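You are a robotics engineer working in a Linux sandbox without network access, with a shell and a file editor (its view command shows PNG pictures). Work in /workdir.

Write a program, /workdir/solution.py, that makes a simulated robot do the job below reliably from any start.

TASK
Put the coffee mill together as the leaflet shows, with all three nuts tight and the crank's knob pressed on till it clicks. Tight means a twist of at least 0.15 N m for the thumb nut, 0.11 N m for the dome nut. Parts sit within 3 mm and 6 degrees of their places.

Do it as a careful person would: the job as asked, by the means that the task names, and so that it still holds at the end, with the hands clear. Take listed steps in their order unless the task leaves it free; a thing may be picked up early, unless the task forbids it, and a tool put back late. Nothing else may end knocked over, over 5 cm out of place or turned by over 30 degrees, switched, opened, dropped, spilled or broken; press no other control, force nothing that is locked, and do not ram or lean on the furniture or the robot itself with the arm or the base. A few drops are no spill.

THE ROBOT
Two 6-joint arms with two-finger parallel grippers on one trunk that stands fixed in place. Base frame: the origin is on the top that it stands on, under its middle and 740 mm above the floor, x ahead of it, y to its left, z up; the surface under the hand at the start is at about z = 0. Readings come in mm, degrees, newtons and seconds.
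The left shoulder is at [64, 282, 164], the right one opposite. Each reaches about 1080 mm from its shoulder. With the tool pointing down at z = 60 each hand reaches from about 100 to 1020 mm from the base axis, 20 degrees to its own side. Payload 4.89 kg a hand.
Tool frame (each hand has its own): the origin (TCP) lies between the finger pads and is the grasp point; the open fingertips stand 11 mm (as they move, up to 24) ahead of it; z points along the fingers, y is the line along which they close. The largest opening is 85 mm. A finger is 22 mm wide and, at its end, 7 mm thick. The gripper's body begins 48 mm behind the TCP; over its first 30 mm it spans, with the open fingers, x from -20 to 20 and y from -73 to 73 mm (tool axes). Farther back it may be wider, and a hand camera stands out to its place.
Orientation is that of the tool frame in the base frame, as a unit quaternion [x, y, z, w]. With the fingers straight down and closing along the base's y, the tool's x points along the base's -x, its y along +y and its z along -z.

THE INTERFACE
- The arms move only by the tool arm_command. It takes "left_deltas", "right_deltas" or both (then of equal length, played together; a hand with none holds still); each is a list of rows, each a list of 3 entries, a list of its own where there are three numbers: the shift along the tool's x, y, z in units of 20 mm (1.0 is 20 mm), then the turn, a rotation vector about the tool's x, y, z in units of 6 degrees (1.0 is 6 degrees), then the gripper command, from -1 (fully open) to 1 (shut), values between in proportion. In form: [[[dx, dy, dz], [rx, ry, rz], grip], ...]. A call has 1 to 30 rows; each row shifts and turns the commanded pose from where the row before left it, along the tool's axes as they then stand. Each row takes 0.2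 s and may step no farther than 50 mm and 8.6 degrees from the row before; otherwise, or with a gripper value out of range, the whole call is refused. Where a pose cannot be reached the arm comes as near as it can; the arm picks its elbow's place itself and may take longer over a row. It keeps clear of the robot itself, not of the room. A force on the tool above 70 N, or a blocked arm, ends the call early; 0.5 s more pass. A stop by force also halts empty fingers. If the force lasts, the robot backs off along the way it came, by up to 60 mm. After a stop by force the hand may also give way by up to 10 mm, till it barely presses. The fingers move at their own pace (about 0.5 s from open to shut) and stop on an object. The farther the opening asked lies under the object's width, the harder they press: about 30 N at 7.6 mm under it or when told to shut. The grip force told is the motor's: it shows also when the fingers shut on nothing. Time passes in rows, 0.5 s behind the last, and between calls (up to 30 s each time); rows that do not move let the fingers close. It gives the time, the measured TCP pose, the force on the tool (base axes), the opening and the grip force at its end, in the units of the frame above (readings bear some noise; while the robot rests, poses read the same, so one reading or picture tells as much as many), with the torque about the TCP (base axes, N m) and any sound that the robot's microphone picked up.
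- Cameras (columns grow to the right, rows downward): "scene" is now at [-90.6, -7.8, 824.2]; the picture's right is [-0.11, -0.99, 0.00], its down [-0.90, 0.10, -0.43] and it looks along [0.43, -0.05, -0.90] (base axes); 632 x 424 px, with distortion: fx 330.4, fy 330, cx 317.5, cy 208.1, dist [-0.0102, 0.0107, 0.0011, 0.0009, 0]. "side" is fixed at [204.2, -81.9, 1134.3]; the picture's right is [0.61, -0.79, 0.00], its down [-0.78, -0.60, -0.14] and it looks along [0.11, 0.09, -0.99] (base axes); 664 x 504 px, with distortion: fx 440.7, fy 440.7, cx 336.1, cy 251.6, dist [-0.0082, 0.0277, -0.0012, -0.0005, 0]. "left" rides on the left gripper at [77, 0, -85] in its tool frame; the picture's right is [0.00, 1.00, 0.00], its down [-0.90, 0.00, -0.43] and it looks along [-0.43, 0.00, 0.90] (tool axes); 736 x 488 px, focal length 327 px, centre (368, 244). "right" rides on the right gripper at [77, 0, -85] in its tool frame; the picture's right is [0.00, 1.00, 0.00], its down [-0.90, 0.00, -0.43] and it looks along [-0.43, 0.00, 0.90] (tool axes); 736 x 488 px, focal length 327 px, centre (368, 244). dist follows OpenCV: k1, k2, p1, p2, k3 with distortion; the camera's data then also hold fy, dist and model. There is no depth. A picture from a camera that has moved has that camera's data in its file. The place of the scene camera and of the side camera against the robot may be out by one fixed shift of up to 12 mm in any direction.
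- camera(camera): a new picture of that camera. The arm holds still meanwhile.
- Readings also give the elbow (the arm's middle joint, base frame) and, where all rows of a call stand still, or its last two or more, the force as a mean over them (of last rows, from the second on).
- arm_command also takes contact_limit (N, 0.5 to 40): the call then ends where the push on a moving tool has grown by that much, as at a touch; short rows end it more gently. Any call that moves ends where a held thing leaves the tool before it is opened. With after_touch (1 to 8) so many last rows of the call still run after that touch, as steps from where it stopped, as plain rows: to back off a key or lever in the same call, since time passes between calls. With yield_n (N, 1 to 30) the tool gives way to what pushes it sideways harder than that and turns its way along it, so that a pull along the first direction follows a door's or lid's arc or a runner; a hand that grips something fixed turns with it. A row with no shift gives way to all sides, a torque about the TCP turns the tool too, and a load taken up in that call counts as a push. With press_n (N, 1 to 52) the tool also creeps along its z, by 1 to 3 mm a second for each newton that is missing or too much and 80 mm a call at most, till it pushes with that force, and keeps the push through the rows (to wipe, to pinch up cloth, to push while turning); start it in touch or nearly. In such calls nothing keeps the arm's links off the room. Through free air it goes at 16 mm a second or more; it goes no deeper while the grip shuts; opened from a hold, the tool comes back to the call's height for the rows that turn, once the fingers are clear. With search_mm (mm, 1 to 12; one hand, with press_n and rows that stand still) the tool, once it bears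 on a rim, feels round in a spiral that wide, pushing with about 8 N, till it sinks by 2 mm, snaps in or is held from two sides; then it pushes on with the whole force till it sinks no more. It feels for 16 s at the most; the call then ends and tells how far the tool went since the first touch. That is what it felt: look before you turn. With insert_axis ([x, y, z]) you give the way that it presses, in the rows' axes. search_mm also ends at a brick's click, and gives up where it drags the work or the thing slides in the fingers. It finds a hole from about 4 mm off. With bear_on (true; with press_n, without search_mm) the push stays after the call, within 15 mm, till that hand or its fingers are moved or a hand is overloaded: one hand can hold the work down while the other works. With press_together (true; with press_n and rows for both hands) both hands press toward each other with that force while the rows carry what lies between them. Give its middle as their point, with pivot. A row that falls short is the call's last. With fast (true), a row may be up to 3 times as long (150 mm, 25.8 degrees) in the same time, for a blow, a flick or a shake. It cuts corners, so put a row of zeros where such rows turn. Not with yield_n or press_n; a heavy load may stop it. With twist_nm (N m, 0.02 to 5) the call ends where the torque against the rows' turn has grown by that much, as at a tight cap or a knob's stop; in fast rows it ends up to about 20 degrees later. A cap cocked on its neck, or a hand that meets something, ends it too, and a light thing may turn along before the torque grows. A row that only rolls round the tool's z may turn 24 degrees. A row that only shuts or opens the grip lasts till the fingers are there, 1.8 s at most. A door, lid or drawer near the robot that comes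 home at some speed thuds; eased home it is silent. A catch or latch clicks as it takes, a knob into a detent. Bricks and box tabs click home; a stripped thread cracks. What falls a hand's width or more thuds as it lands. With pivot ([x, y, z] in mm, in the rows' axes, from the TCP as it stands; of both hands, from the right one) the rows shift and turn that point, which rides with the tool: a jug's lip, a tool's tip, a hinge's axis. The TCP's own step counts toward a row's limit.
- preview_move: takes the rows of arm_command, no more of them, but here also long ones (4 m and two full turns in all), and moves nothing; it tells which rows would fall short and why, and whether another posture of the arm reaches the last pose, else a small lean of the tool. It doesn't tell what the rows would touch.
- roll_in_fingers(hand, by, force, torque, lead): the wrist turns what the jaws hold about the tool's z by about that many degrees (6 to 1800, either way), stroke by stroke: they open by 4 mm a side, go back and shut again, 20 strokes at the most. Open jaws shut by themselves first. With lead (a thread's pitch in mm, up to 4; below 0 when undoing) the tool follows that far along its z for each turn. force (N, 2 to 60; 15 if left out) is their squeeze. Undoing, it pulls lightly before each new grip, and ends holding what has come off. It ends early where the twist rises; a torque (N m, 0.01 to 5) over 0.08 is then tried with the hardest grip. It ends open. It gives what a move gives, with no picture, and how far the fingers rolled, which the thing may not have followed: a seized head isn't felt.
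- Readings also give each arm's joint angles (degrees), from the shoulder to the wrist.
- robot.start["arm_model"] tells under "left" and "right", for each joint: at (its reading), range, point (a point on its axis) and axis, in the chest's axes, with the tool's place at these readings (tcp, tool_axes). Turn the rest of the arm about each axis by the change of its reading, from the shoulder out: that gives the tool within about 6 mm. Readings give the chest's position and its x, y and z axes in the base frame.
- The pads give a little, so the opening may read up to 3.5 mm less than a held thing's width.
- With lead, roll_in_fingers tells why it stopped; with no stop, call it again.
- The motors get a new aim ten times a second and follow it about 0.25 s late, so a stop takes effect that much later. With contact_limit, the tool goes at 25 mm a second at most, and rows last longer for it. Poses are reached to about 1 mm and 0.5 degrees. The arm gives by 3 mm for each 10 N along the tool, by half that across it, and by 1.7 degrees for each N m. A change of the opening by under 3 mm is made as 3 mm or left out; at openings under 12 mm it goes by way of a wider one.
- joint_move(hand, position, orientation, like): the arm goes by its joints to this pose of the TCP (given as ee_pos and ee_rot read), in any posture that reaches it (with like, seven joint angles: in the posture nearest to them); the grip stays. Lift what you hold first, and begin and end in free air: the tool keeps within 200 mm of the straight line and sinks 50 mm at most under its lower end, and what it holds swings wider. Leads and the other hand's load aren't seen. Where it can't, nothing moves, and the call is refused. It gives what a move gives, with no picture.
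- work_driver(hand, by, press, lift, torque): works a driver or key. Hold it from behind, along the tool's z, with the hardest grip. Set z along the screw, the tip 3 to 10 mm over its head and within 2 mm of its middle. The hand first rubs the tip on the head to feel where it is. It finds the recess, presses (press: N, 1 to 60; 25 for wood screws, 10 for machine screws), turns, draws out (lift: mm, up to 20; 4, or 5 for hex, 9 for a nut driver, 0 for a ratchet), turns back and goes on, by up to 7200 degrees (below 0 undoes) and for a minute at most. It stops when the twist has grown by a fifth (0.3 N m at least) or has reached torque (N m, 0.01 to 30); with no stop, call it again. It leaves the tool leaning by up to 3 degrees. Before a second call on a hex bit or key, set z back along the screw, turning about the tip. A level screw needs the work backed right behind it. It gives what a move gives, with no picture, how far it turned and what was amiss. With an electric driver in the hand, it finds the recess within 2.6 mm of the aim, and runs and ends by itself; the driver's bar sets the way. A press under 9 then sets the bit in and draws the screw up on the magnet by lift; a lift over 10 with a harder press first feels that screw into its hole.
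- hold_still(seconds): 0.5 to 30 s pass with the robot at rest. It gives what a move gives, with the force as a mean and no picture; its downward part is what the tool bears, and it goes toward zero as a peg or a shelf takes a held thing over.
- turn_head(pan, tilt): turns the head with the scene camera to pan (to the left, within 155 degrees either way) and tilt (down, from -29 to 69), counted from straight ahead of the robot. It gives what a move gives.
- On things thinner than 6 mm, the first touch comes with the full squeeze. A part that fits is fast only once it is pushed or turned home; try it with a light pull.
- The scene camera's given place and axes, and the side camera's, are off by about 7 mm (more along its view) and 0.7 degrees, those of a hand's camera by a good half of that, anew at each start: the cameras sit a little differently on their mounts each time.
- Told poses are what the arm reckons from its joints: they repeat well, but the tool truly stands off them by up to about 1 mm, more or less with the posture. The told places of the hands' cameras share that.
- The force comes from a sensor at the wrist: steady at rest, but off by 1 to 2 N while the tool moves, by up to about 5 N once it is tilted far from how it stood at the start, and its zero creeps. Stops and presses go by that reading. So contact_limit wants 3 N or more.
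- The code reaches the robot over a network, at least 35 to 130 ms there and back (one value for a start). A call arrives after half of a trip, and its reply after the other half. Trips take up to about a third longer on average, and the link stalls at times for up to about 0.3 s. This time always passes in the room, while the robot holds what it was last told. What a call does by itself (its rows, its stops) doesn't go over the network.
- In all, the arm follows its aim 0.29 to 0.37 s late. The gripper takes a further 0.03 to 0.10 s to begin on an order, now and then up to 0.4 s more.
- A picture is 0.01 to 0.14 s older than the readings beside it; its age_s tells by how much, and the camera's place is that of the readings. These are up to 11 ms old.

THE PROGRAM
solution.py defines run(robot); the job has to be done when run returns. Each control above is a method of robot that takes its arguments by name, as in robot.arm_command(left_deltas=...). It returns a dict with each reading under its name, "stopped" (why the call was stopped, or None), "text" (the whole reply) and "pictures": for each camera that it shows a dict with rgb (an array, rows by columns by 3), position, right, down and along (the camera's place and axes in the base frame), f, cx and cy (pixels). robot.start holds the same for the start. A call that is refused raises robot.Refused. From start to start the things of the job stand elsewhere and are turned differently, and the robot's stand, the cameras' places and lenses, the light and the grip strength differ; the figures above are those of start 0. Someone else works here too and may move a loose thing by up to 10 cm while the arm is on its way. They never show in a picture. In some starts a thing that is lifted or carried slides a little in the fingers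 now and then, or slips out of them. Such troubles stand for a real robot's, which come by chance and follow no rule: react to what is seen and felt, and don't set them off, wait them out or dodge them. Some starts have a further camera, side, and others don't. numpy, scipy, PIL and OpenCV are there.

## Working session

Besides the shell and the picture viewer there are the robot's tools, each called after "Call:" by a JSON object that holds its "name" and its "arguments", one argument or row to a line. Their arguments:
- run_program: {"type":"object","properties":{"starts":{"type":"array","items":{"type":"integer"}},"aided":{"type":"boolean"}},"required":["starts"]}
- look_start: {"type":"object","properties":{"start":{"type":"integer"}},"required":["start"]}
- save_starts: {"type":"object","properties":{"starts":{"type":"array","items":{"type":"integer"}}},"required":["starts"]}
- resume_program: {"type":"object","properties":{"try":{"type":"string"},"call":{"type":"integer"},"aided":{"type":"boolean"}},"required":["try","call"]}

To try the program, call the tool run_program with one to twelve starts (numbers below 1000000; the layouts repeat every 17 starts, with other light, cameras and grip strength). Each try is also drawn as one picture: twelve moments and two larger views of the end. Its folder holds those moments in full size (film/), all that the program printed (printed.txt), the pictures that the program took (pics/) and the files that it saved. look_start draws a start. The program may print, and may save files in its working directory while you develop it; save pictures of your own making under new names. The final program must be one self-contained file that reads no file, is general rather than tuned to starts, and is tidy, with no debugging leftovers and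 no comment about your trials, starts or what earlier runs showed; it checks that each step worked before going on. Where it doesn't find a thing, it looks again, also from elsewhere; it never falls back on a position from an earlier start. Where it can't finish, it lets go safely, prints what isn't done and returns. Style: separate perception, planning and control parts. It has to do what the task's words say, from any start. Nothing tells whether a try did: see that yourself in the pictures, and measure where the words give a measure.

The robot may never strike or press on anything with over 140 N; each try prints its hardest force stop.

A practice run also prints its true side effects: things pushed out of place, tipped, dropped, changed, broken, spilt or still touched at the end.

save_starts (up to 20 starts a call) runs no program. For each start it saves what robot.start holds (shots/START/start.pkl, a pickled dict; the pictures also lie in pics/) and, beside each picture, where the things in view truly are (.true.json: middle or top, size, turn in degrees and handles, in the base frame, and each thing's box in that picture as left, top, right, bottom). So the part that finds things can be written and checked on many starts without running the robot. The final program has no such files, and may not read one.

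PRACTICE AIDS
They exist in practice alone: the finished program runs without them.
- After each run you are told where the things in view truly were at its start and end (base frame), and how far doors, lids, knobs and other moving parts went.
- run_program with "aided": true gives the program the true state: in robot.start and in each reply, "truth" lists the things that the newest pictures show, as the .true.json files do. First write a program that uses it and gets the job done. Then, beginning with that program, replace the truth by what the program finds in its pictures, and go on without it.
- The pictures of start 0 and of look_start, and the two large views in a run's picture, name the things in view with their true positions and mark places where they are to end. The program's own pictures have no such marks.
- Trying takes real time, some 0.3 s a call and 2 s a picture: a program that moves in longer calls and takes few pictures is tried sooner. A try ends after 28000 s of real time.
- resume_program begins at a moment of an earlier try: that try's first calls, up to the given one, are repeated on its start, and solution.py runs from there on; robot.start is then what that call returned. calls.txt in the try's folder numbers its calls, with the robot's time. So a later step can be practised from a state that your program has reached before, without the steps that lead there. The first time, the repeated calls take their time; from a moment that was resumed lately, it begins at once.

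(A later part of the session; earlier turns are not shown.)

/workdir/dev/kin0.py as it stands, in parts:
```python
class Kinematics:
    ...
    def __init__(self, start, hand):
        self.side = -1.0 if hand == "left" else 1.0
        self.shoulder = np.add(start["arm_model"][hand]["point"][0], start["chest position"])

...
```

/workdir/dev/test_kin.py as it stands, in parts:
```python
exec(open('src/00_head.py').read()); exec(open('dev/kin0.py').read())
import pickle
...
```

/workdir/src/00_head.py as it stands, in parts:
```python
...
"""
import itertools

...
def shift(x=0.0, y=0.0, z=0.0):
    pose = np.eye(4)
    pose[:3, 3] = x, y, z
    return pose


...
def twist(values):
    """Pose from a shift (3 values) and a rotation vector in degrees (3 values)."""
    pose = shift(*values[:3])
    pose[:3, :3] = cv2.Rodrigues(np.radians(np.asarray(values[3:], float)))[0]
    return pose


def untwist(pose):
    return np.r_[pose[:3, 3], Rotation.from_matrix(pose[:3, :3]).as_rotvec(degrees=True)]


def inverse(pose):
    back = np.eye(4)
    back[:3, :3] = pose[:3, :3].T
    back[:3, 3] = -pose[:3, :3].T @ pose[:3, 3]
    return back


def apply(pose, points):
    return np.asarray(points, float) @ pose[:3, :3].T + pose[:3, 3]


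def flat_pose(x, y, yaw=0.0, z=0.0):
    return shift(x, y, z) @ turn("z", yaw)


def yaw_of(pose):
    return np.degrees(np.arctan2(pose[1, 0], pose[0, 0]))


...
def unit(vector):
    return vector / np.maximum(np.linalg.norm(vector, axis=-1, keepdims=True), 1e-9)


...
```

View /workdir/v/a.png

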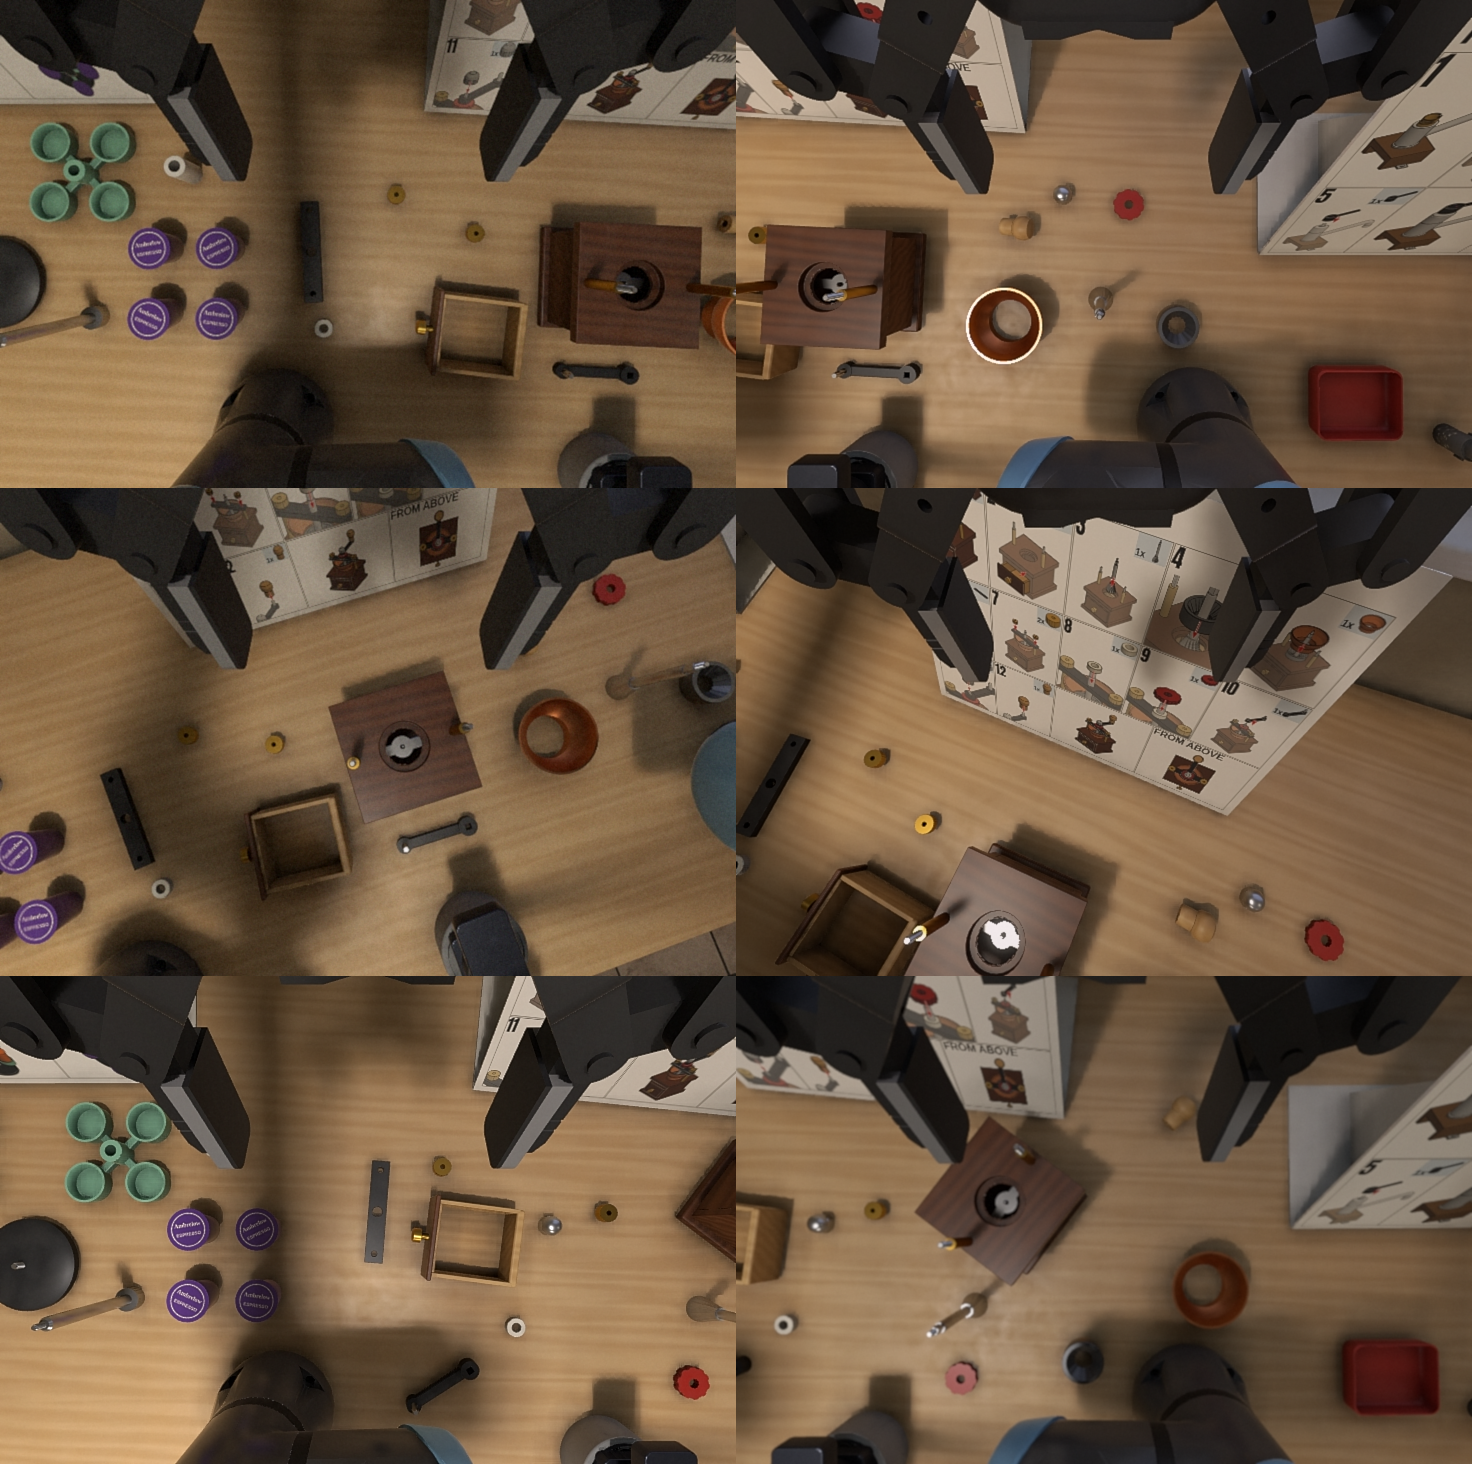

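```bash
cd /workdir; cat > src/10_solids.py <<'E'

class Block:
    """A box between two corners."""

    def __init__(self, low, high):
        self.low, self.high = np.array(low, float), np.array(high, float)

    def distance(self, points):
        gaps = np.maximum(self.low - points, points - self.high)
        return np.linalg.norm(np.maximum(gaps, 0), axis=-1) + np.minimum(gaps.max(axis=-1), 0)

    def creases(self, spacing):
        for axis in range(3):
            length = self.high[axis] - self.low[axis]
            count = max(1, int(length / spacing))
            others = [k for k in range(3) if k != axis]
            for corner in itertools.product(*[(self.low[k], self.high[k]) for k in others]):
                points = np.empty((count, 3))
                points[:, others] = corner
                points[:, axis] = self.low[axis] + (np.arange(count) + 0.5) * length / count
                yield points, np.tile(np.eye(3)[axis], (count, 1))

    def flanks(self, eye, spacing):
        return []


class Turned:
    """A body of revolution about its own z axis, from (height, radius) pairs, bottom first."""

    def __init__(self, profile, x=0.0, y=0.0, pose=None, smooth=()):
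        self.z, self.r = np.array(profile, float).T
        self.pose = shift(x, y) if pose is None else pose
        self.back = inverse(self.pose)
        self.smooth = smooth
        self.slope = np.arctan2(-np.diff(self.r), np.diff(self.z))
        corners = apply(self.pose, list(itertools.product(*[(-self.r.max(), self.r.max())] * 2, self.z[[0, -1]])))
        self.low, self.high = corners.min(axis=0), corners.max(axis=0)

    def distance(self, points):
        local = apply(self.back, points)
        z, r = local[..., 2], np.hypot(local[..., 0], local[..., 1])
        nearest = np.full(z.shape, np.inf)
        heights, radii = np.r_[self.z[0], self.z, self.z[-1]], np.r_[0, self.r, 0]
        for z0, r0, dz, dr in zip(heights, radii, np.diff(heights), np.diff(radii)):
            along = np.clip(((z - z0) * dz + (r - r0) * dr) / max(dz * dz + dr * dr, 1e-9), 0, 1)
            nearest = np.minimum(nearest, np.hypot(z - z0 - along * dz, r - r0 - along * dr))
        return np.where(r < np.interp(z, self.z, self.r, left=-1, right=-1), -nearest, nearest)

    def placed(self, z, r, angle, rise, spread, spin):
        c, s = np.cos(angle), np.sin(angle)
        points = np.stack(np.broadcast_arrays(r * c, r * s, z), -1)
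        tangents = np.stack(np.broadcast_arrays(spread * c - spin * s, spread * s + spin * c, rise + 0 * z), -1)
        return apply(self.pose, points), unit(tangents) @ self.pose[:3, :3].T

    def creases(self, spacing):
        for k, (z, r) in enumerate(zip(self.z, self.r)):
            if k not in self.smooth and r > 0:
                angles = np.linspace(0, 2 * np.pi, max(10, int(2 * np.pi * r / spacing)), endpoint=False)
                yield self.placed(z, r, angles, 0.0, 0.0, 1.0)

    def flanks(self, eye, spacing):
        """The outline that the curved faces have as seen from `eye`."""
        eye = apply(self.back, eye)
        reach, bearing = max(np.hypot(eye[0], eye[1]), 1e-6), np.arctan2(eye[1], eye[0])

        def grazing(z, r, slope):
            return (r - (eye[2] - z) * np.tan(slope)) / reach

        for k, slope in enumerate(self.slope):
            dz, dr = self.z[k + 1] - self.z[k], self.r[k + 1] - self.r[k]
            cosine = grazing(self.z[k], self.r[k], slope) if dz > 0.01 else 2.0
            if abs(cosine) < 1:
                count = max(1, int(np.hypot(dz, dr) / spacing))
                share = (np.arange(count) + 0.5) / count
                for angle in (bearing - np.arccos(cosine), bearing + np.arccos(cosine)):
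                    yield self.placed(self.z[k] + share * dz, self.r[k] + share * dr, angle, dz, dr, 0.0)
        for k in self.smooth:
            angles = np.linspace(0, 2 * np.pi, max(10, int(2 * np.pi * self.r[k] / spacing)), endpoint=False)
            below, above = (np.cos(angles - bearing) > grazing(self.z[k], self.r[k], s) for s in self.slope[k - 1:k + 1])
            yield self.placed(self.z[k], self.r[k], angles[below != above], 0.0, 0.0, 1.0)


class Solid:
    """Bodies, less cuts, plus inserts; gives distances to it and the edges that a camera sees of it."""

    def __init__(self, bodies, cuts=(), inserts=(), spacing=2.5):
        self.bodies, self.cuts, self.inserts, self.spacing = list(bodies), list(cuts), list(inserts), spacing
        self.low = np.min([b.low for b in self.bodies + self.inserts], axis=0)
        self.high = np.max([b.high for b in self.bodies + self.inserts], axis=0)
        self.box = Block(self.low, self.high)
        self.middle, self.radius = (self.low + self.high) / 2, np.linalg.norm(self.high - self.low) / 2
        self.creases = self.on_surface(
            [c for b in self.bodies + self.cuts + self.inserts for c in b.creases(spacing)])

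    def distance(self, points):
        result = np.min([b.distance(points) for b in self.bodies], axis=0)
        for cut in self.cuts:
            result = np.maximum(result, -cut.distance(points))
        for insert in self.inserts:
            result = np.minimum(result, insert.distance(points))
        return result

    def on_surface(self, samples):
        points, tangents = (np.vstack([s[k] for s in samples] + [np.zeros((0, 3))]) for k in (0, 1))
        keep = np.abs(self.distance(points)) < 0.02
        return points[keep], tangents[keep]

    @functools.cached_property
    def voxels(self):
        """Cell size and, for each cell of the bounding box, whether it lies in the material."""
        cell = max(0.4, self.radius / 130)
        axes = [np.arange(a + cell / 2, b, cell, dtype=np.float32) for a, b in zip(self.low, self.high)]
        filled = [self.distance(np.stack(np.meshgrid([x], *axes[1:], indexing="ij"), -1))[0] < -0.9 * cell
                  for x in axes[0]]
        return cell, np.pad(filled, 1)

    def hides(self, points, eye):
        """Which of the points lie behind this solid, as seen from `eye`."""
        rays = unit(eye - points)
        with np.errstate(divide="ignore", invalid="ignore"):
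            bounds = np.array([(self.low - points) / rays, (self.high - points) / rays])
        enter, leave = np.maximum(bounds.min(axis=0).max(axis=1), 0), bounds.max(axis=0).min(axis=1)
        leave = np.minimum(leave, np.linalg.norm(eye - points, axis=1))
        hidden = leave > enter
        if hidden.any():
            cell, filled = self.voxels
            way = enter[hidden, None] + (leave - enter)[hidden, None] * np.linspace(0, 1, 60) ** 1.5
            index = ((points[hidden, None] + way[..., None] * rays[hidden, None] - self.low) / cell + 1).astype(int)
            hidden[hidden] = filled[tuple(np.clip(index, 0, np.array(filled.shape) - 1).T)].any(axis=0)
        return hidden

    def edges(self, eye):
        """Points on the edges that are seen from `eye`, and the edges' directions there."""
        flanks = self.on_surface([f for b in self.bodies + self.inserts for f in b.flanks(eye, self.spacing)])
        points, tangents = (np.vstack(pair) for pair in zip(self.creases, flanks))
        seen = ~self.hides(points, eye)
        return points[seen], tangents[seen]

E
sed -i 's/^import itertools/import functools\nimport itertools/' src/00_head.py
cat > dev/meas.py <<'E'
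# offline measuring tool: bundle adjustment of shape parameters / poses / camera mounts
import sys,pickle,json,glob
for f in ('src/00_head.py','src/10_solids.py'): exec(open(f).read())
CAM=np.eye(4); CAM[:3,0]=[0,1,0]; CAM[:3,2]=unit(np.array([-0.4305,0,0.9026])); CAM[:3,1]=np.cross(CAM[:3,2],CAM[:3,0]); CAM[:3,3]=[77,0,-85]
def campose(p):
    C=np.eye(4); C[:3,0],C[:3,1],C[:3,2],C[:3,3]=p['right'],p['down'],p['along'],p['position']
    u,_,v=np.linalg.svd(C[:3,:3]); C[:3,:3]=u@v; return C
def proj(C,P,f=327.2,c=(367.5,243.5)):
    q=apply(inverse(C),P); return q[...,:2]/q[...,2:]*f+c
def ray(C,uv,f=327.2,c=(367.5,243.5)):
    return unit(C[:3,:3]@np.r_[(np.array(uv)-c)/f,1])
def overlay(rgb,C,items,scale=3,crop=None,rot=True):
    im=cv2.resize(rgb,None,fx=scale,fy=scale,interpolation=cv2.INTER_CUBIC)[...,::-1].copy()
    allp=[]
    for S,P in items:
        pts,_=S.edges(apply(inverse(P),C[:3,3])); uv=(proj(C,apply(P,pts))+0.5)*scale-0.5; allp.append(uv)
        for u in uv: cv2.circle(im,(int(round(u[0])),int(round(u[1]))),1,(0,255,0),-1)
    if crop:
        uv=np.vstack(allp); a=np.maximum(uv.min(0)-crop,0).astype(int); b=(uv.max(0)+crop).astype(int); im=im[a[1]:b[1],a[0]:b[0]]
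    return im[::-1,::-1].copy() if rot else im
def sheet(ims,cols,w,h,out):
    rows=(len(ims)+cols-1)//cols; M=np.zeros((rows*h,cols*w,3),np.uint8)
    for k,im in enumerate(ims):
        if im.size==0: continue
        s=min(w/im.shape[1],h/im.shape[0]); r=cv2.resize(im,None,fx=s,fy=s,interpolation=cv2.INTER_AREA if s<1 else cv2.INTER_CUBIC)[:h,:w]
        M[k//cols*h:k//cols*h+r.shape[0],k%cols*w:k%cols*w+r.shape[1]]=r
    cv2.imwrite(out,M)
def matches(img,C,P,T,R):
    uv=proj(C,P); t=unit(proj(C,P+0.5*T)-uv); n=np.c_[-t[:,1],t[:,0]]
    off=np.arange(-R-1,R+1.01,0.5)
    g=(uv[:,None]+off[None,:,None]*n[:,None]).astype(np.float32)
    prof=sum(cv2.remap(img,(g[...,0]+k*t[:,None,0]).astype(np.float32),(g[...,1]+k*t[:,None,1]).astype(np.float32),cv2.INTER_LINEAR,borderMode=cv2.BORDER_REPLICATE) for k in (-1.,0.,1.))/3
    d=np.linalg.norm(prof[:,2:]-prof[:,:-2],axis=2); o=off[1:-1]
    pk=(d[:,1:-1]>=d[:,2:])&(d[:,1:-1]>=d[:,:-2])
    sc=np.where(pk,np.sqrt(d[:,1:-1])*np.exp(-0.5*(o[1:-1]/(0.7*R))**2),0); k=sc.argmax(1)+1; i=np.arange(len(k))
    a,b,c=d[i,k-1],d[i,k],d[i,k+1]; sub=0.5*(a-c)/np.minimum(a-2*b+c,-1e-6)
    ok=(sc.max(1)>0)&(uv>3).all(1)&(uv<[732,484]).all(1)
    w=np.where(ok,b/(b+8),0)*(b>3)
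    return uv+(o[k]+0.5*np.clip(sub,-1,1))[:,None]*n,n,w
def smooth(rgb): return cv2.GaussianBlur(rgb.astype(np.float32),(0,0),0.7)
E
python3 - <<'E'
exec(open('dev/meas.py').read())
S=pickle.load(open('runs/007_start7/shots.pkl','rb'))
for s in S[:3]: print(untwist(inverse(CAM)@inverse(s['tool'])@campose(s['pic'])).round(2), s['pic']['age_s'])
def case(H=86):
    return Solid([Block((-66,-66,H-10),(66,66,H)),Block((-66,-66,0),(66,66,10)),Block((-58,-58,9),(58,58,H-9))]+[Turned([(H,5),(126,5),(126,3),(148,3)],x) for x in (-56,56)],
      [Turned([(H-8,28),(H+1,28)]),Turned([(40,22),(H,22)]),Block((-47,-70,10),(47,50,50))],[Turned([(56,14),(58,14),(58,2.5),(66,2.5)])])
M=case(); P=flat_pose(259,-37,-81)
sheet([overlay(S[i]['pic']['rgb'],campose(S[i]['pic']),[(M,P)],3,40) for i in (2,5,6,7)],2,900,750,'v/a.png')
E
```

```text
[ 0.08  0.5  -0.17 -0.06 -0.09  0.12] 0.118
[-0.26  0.46 -0.28 -0.05 -0.02  0.17] 0.112
[-0.31 -0.08 -0.32  0.03  0.03  0.2 ] 0.117
```

View /workdir/v/a.png

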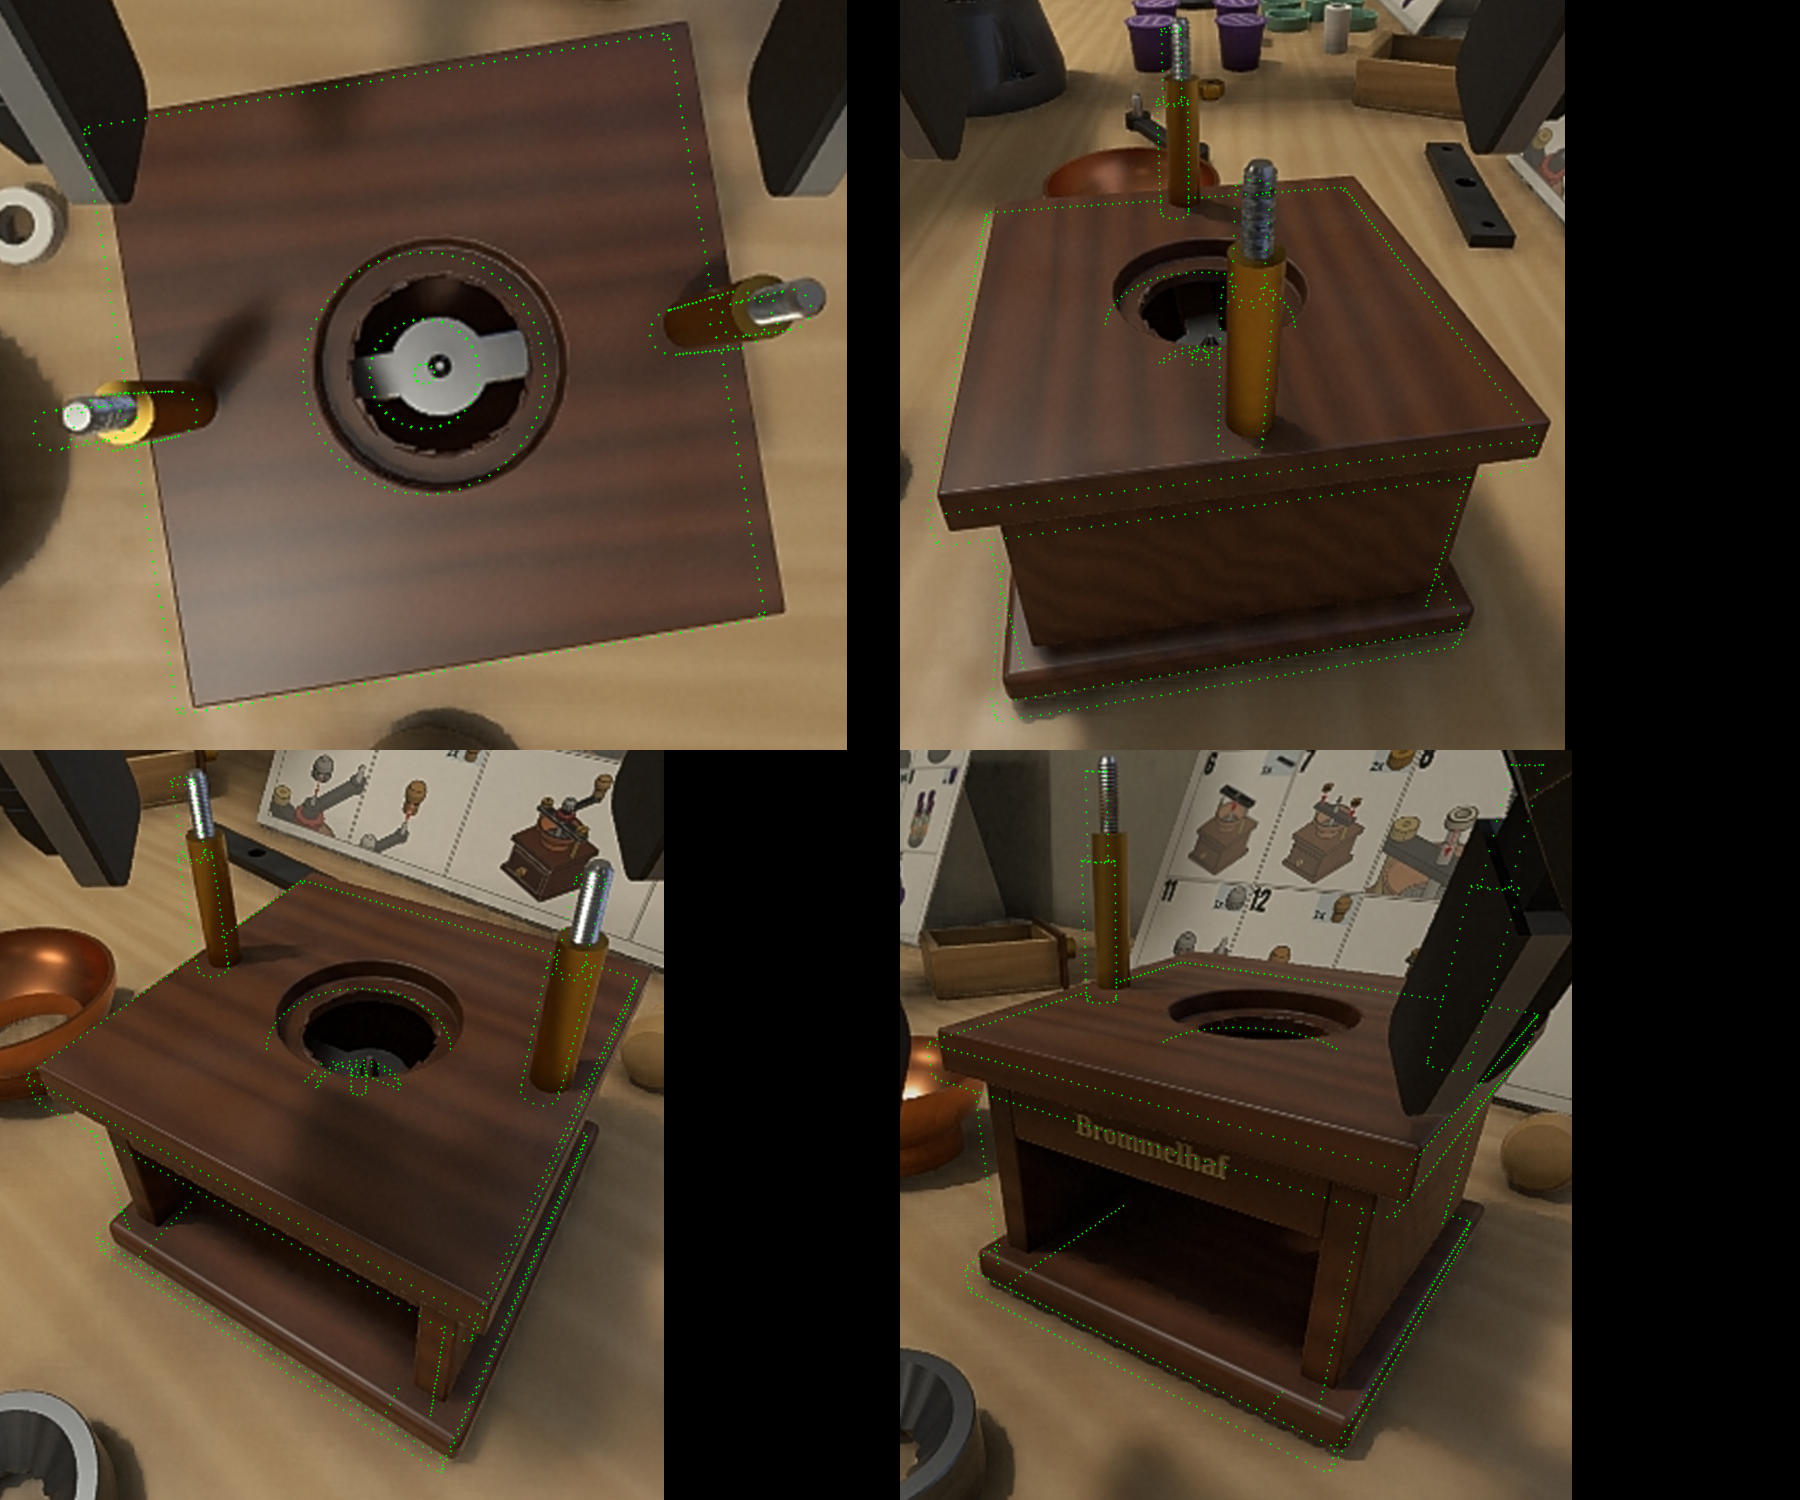

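```bash
cd /workdir; cat >> dev/meas.py <<'E'
def raw(S,eye):
    s=[c for b in S.bodies+S.cuts+S.inserts for c in b.creases(S.spacing)]+[f for b in S.bodies+S.inserts for f in b.flanks(eye,S.spacing)]
    return np.vstack([a for a,b in s]),np.vstack([b for a,b in s])
def fingermask(uv):
    u=np.abs(uv[:,0]-368); v=uv[:,1]
    return ((v>280)&(u>95)&(u<175+(v-280)*1.3))|(v>425)
def bundle(build,params,free,views,pose,mounts,radii=(12,8,6,4,3,2,2,1.5),pose_free=(0,1,5),mount_free=True,perview=0.0,verbose=True):
    """views: list of (rgb, told camera pose, mount key, pose key); pose: dict key->4x4; mounts: dict key->6 vector"""
    params=dict(params); imgs=[smooth(v[0]) for v in views]; pv=np.zeros((len(views),6)); pose=dict(pose)
    mk=list(mounts); pk=list(pose)
    for R in radii:
        S=build(**params); pert=[build(**{**params,k:params[k]+1e-3}) for k in free]
        data=[]
        for i,(rgb,C0,m,p) in enumerate(views):
            C=C0@twist(mounts[m])@twist(pv[i]); P=pose[p]; eye=apply(inverse(P),C[:3,3])
            pts,tan=raw(S,eye); keep=np.abs(S.distance(pts))<0.02; keep[keep]=~S.hides(pts[keep],eye)
            D=[]
            for Sp in pert:
                q=raw(Sp,eye)[0]; D.append(((q-pts)/1e-3)[keep] if q.shape==pts.shape and np.abs(q-pts).max()<0.05 else np.zeros((keep.sum(),3)))
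            pts,tan=pts[keep],tan[keep]
            tg,n,w=matches(imgs[i],C,apply(P,pts),tan@P[:3,:3].T,R); w=w*~fingermask(tg)
            data.append((pts,np.array(D).reshape(len(free),len(pts),3),tg,n,w))
        nf=len(free); npf=len(pose_free)
        def unpack(x):
            a=nf; Ps={}
            for k in pk:
                d=np.zeros(6); d[list(pose_free)]=x[a:a+npf]; a+=npf; Ps[k]=shift(*d[:3])@pose[k]@twist(np.r_[0,0,0,d[3:]])
            Ms={}
            for k in mk:
                Ms[k]=mounts[k]+(x[a:a+6] if mount_free else 0); a+=6*mount_free
            V=pv+(x[a:].reshape(-1,6) if perview else 0)
            return Ps,Ms,V
        def res(x,full=False):
            Ps,Ms,V=unpack(x); out=[]
            for i,((rgb,C0,m,p),(pts,D,tg,n,w)) in enumerate(zip(views,data)):
                uv=proj(C0@twist(Ms[m])@twist(V[i]),apply(Ps[p],pts+np.tensordot(x[:nf],D,1)))
                out.append(((uv-tg)*n).sum(1)*w)
            if full: return out
            r=np.concatenate(out); s=0.15*R; r=np.sign(r)*np.sqrt(np.log1p((r/s)**2))*s
            pri=[x[:nf]*0.3]+[Ms[k]*[.1,.1,.1,1,1,1] for k in mk]
            if perview: pri.append((V*[1,1,1,5,5,5]).ravel()/perview)
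            return np.concatenate([r]+pri)
        x=least_squares(res,np.zeros(nf+npf*len(pk)+6*len(mk)*mount_free+(6*len(views) if perview else 0)),max_nfev=8,diff_step=None).x
        rr=res(x,True); pose,mounts,pv=unpack(x)
        for k,d in zip(free,x): params[k]+=d
    if verbose:
        print({k:round(float(params[k]),2) for k in free}); print('mounts',{k:np.round(v,2).tolist() for k,v in mounts.items()})
        print('poses',{k:(v[:3,3].round(2).tolist(),round(yaw_of(v),2)) for k,v in pose.items()}); print('med res',[round(float(np.median(np.abs(r[r!=0]))),2) for r in rr])
        if perview: print(pv.round(2))
    cams=[v[1]@twist(mounts[v[2]])@twist(pv[i]) for i,v in enumerate(views)]
    return params,pose,mounts,cams
E
cat > dev/m_case.py <<'E'
exec(open('dev/meas.py').read())
S=pickle.load(open('runs/007_start7/shots.pkl','rb'))[:9]
def case(H,a,t,b,tb,w,px,pr,ph,sr,rh,dh,r2,ow,oh,zb,rb,pinr,pinh,sh):
    return Solid([Block((-a,-a,H-t),(a,a,H)),Block((-b,-b,0),(b,b,tb)),Block((-w,-w,tb),(w,w,H-t))]+[Turned([(H,pr),(ph,pr),(ph,sr),(sh-1,sr),(sh,sr-1)],x,smooth=(3,)) for x in (-px,px)],
      [Turned([(40,r2),(H-dh,r2),(H-dh,rh),(H,rh)]),Block((-ow,-w,tb),(ow,50,oh))],[Turned([(zb-2,rb),(zb,rb),(zb,pinr),(pinh-2,pinr),(pinh,1)])])
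p=dict(H=86.,a=66.,t=10.,b=66.,tb=9.,w=58.,px=55.,pr=5.,ph=130.,sr=3.,rh=28.,dh=6.,r2=21.,ow=47.,oh=52.,zb=58.,rb=13.,pinr=2.5,pinh=66.,sh=148.)
views=[(s['pic']['rgb'],campose(s['pic']),'r','c') for s in S]
p,P,M,cams=bundle(case,p,['H','px'],views,{'c':flat_pose(259,-37,-81)},{'r':np.zeros(6)},radii=(14,10,8,6,4))
p,P,M,cams=bundle(case,p,list(p),views,P,M,radii=(6,5,4,3,3,2))
p,P,M,cams=bundle(case,p,[k for k in p if k!='a'],views,P,M,radii=(3,2,2,1.5,1.5),perview=0.5)
sheet([overlay(S[i]['pic']['rgb'],cams[i],[(case(**p),P['c'])],3,40) for i in (8,5,6,7)],2,900,750,'v/a.png')
pickle.dump((p,P,M,cams),open('v/case7.pkl','wb'))
E
time python3 dev/m_case.py
```

```text
{'H': 86.57, 'px': 54.87}
mounts {'r': [1.99, -2.79, 1.03, 0.1, 0.54, 0.4]}
poses {'c': ([257.71, -37.0, 0.0], np.float64(-81.38))}
med res [0.47, 0.42, 0.46, 0.39, 0.34, 0.45, 0.62, 0.58, 0.61]
{'H': 87.09, 'a': 65.84, 't': 11.06, 'b': 65.36, 'tb': 8.21, 'w': 57.58, 'px': 54.89, 'pr': 5.41, 'ph': 130.77, 'sr': 2.92, 'rh': 27.67, 'dh': 6.84, 'r2': 19.78, 'ow': 48.23, 'oh': 56.56, 'zb': 63.27, 'rb': 12.16, 'pinr': 2.88, 'pinh': 67.72, 'sh': 148.58}
mounts {'r': [1.73, -2.94, 1.01, -0.0, 0.62, 0.37]}
poses {'c': ([257.8, -37.05, 0.0], np.float64(-81.32))}
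med res [0.18, 0.25, 0.32, 0.28, 0.24, 0.24, 0.34, 0.17, 0.26]
{'H': 86.32, 't': 11.29, 'b': 65.21, 'tb': 7.33, 'w': 57.75, 'px': 54.96, 'pr': 5.42, 'ph': 129.95, 'sr': 2.95, 'rh': 27.71, 'dh': 6.83, 'r2': 19.83, 'ow': 48.1, 'oh': 55.77, 'zb': 63.64, 'rb': 12.11, 'pinr': 2.87, 'pinh': 67.18, 'sh': 147.77}
mounts {'r': [1.99, -3.41, 1.63, -0.06, 0.56, 0.38]}
poses {'c': ([257.9, -36.88, 0.0], np.float64(-81.34))}
med res [0.16, 0.11, 0.12, 0.15, 0.25, 0.16, 0.21, 0.13, 0.14]
[[-0.25 -0.25  0.13 -0.01  0.05  0.02]
 [ 0.07 -0.17  0.2   0.    0.05  0.  ]
 [-0.13  0.16  0.28 -0.03 -0.02  0.  ]
 [-0.12  0.18  0.23 -0.03 -0.04 -0.01]
 [-0.1  -0.06  0.21 -0.01 -0.03 -0.02]
 [-0.03 -0.23 -0.53  0.06 -0.01 -0.03]
 [ 0.29  0.11 -0.29  0.01 -0.01  0.04]
 [ 0.2  -0.12 -0.27  0.06  0.04  0.  ]
 [ 0.08  0.4   0.06 -0.04 -0.02 -0.01]]
real	1m6.346s
user	1m15.333s
sys	0m0.269s
```

View /workdir/v/a.png

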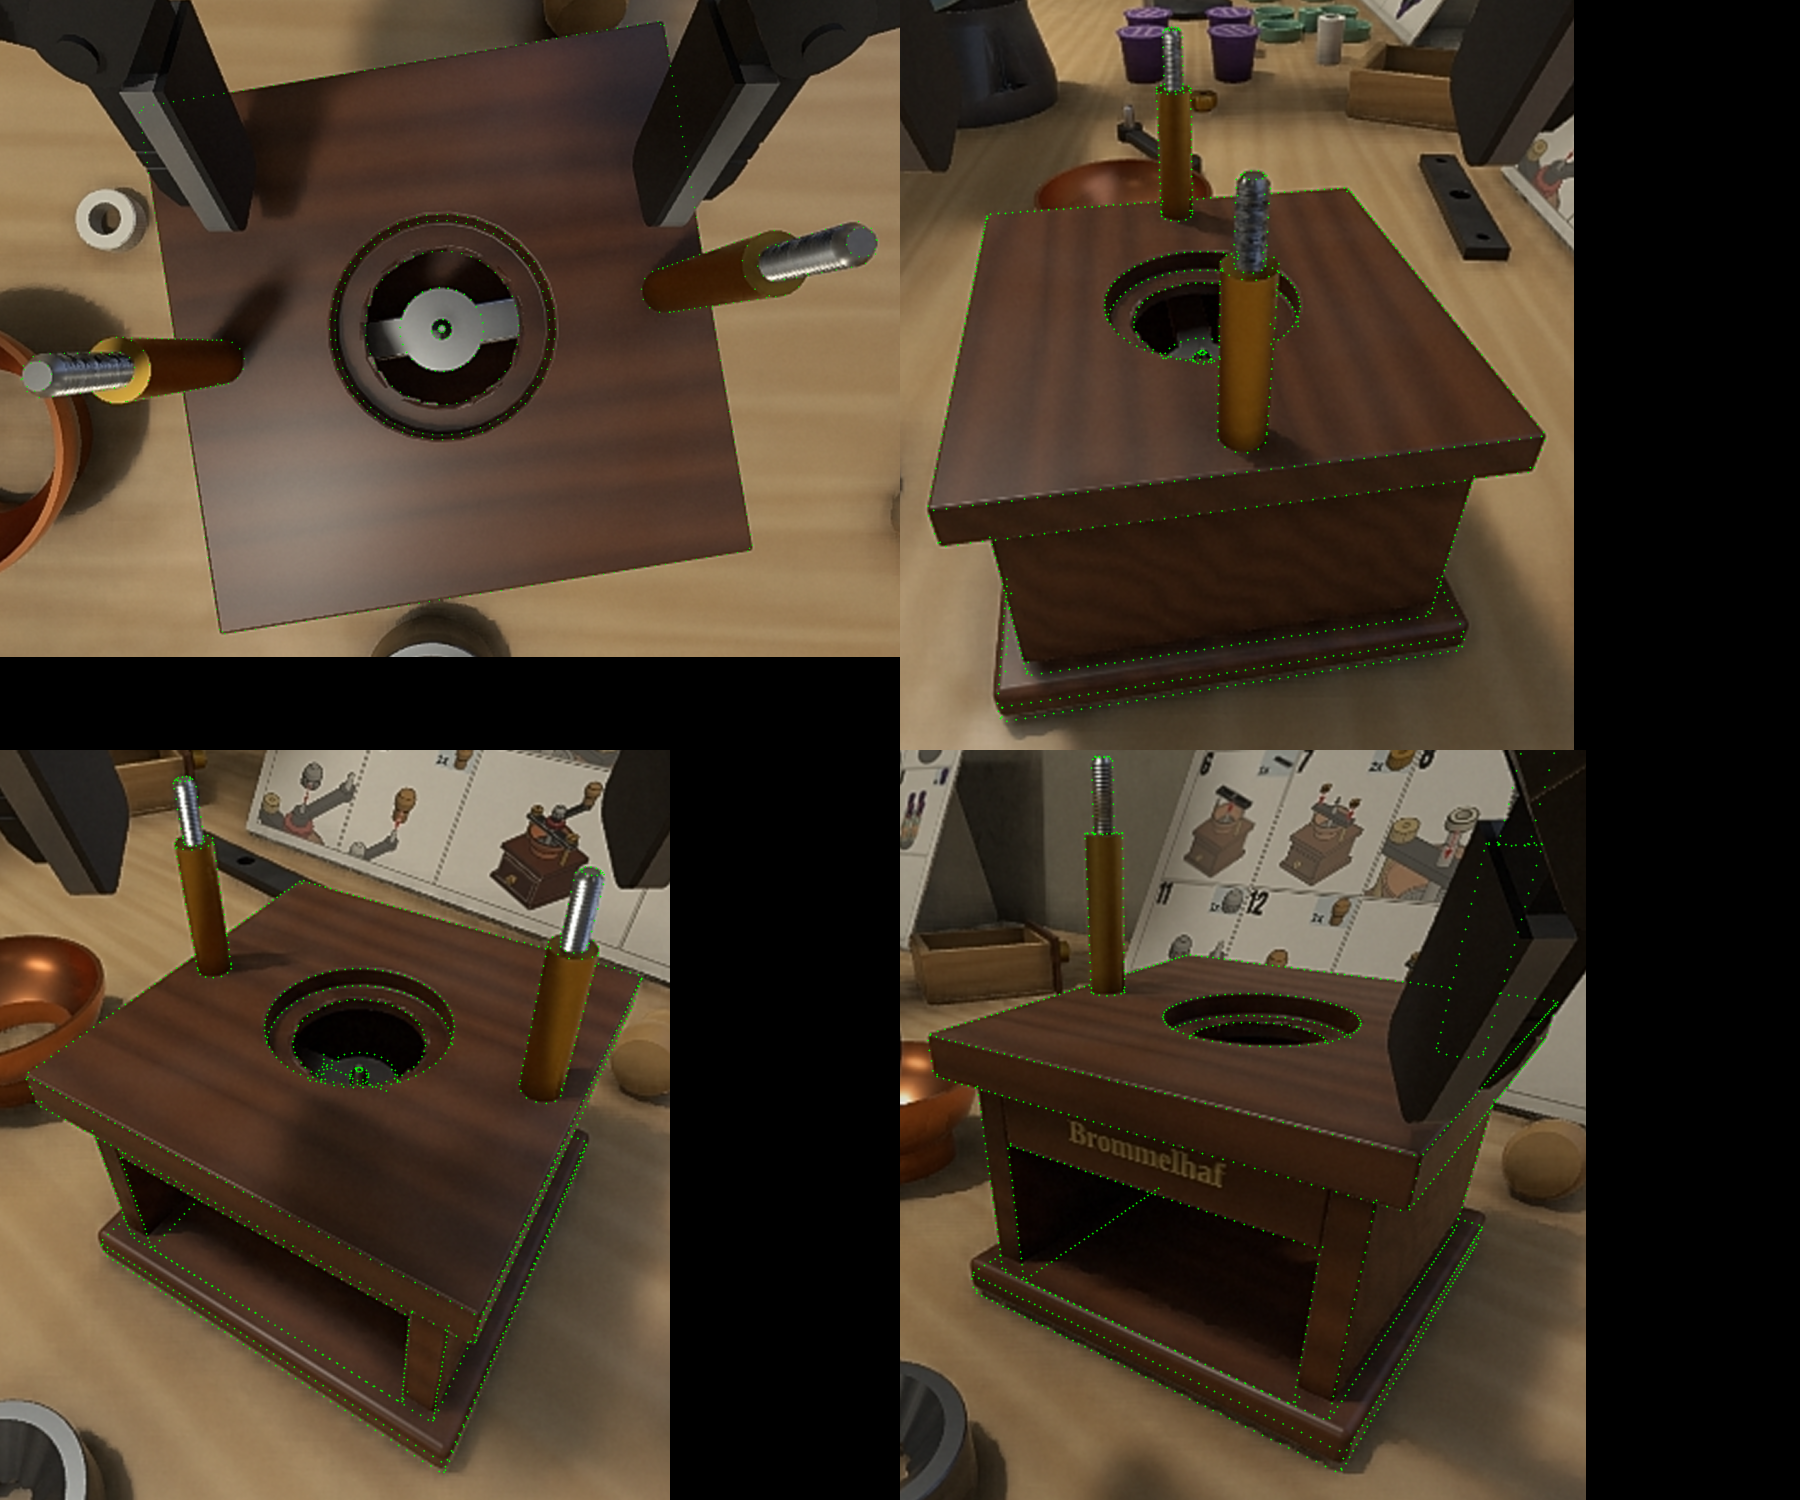

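```bash
cd /workdir; cat > dev/m_f.py <<'E'
exec(open('dev/meas.py').read())
S=pickle.load(open('runs/007_start7/shots.pkl','rb'))
p,P,M,cams=pickle.load(open('v/case7.pkl','rb'))
C=CAM@twist(M['r'])
F=Solid([Block((-11,42.6,-26.5),(11,50.1,11)),Block((-11,-50.1,-26.5),(11,-42.6,11))])
ims=[]
for i in (2,9):
    rgb=(255*(S[i]['pic']['rgb']/255.)**0.6).astype(np.uint8)
    ims.append(overlay(rgb,C,[(F,np.eye(4))],2.5,rot=False)[650:])
cv2.imwrite('v/a.png',np.vstack(ims))
E
python3 dev/m_f.py
```

```text
(no output)
```

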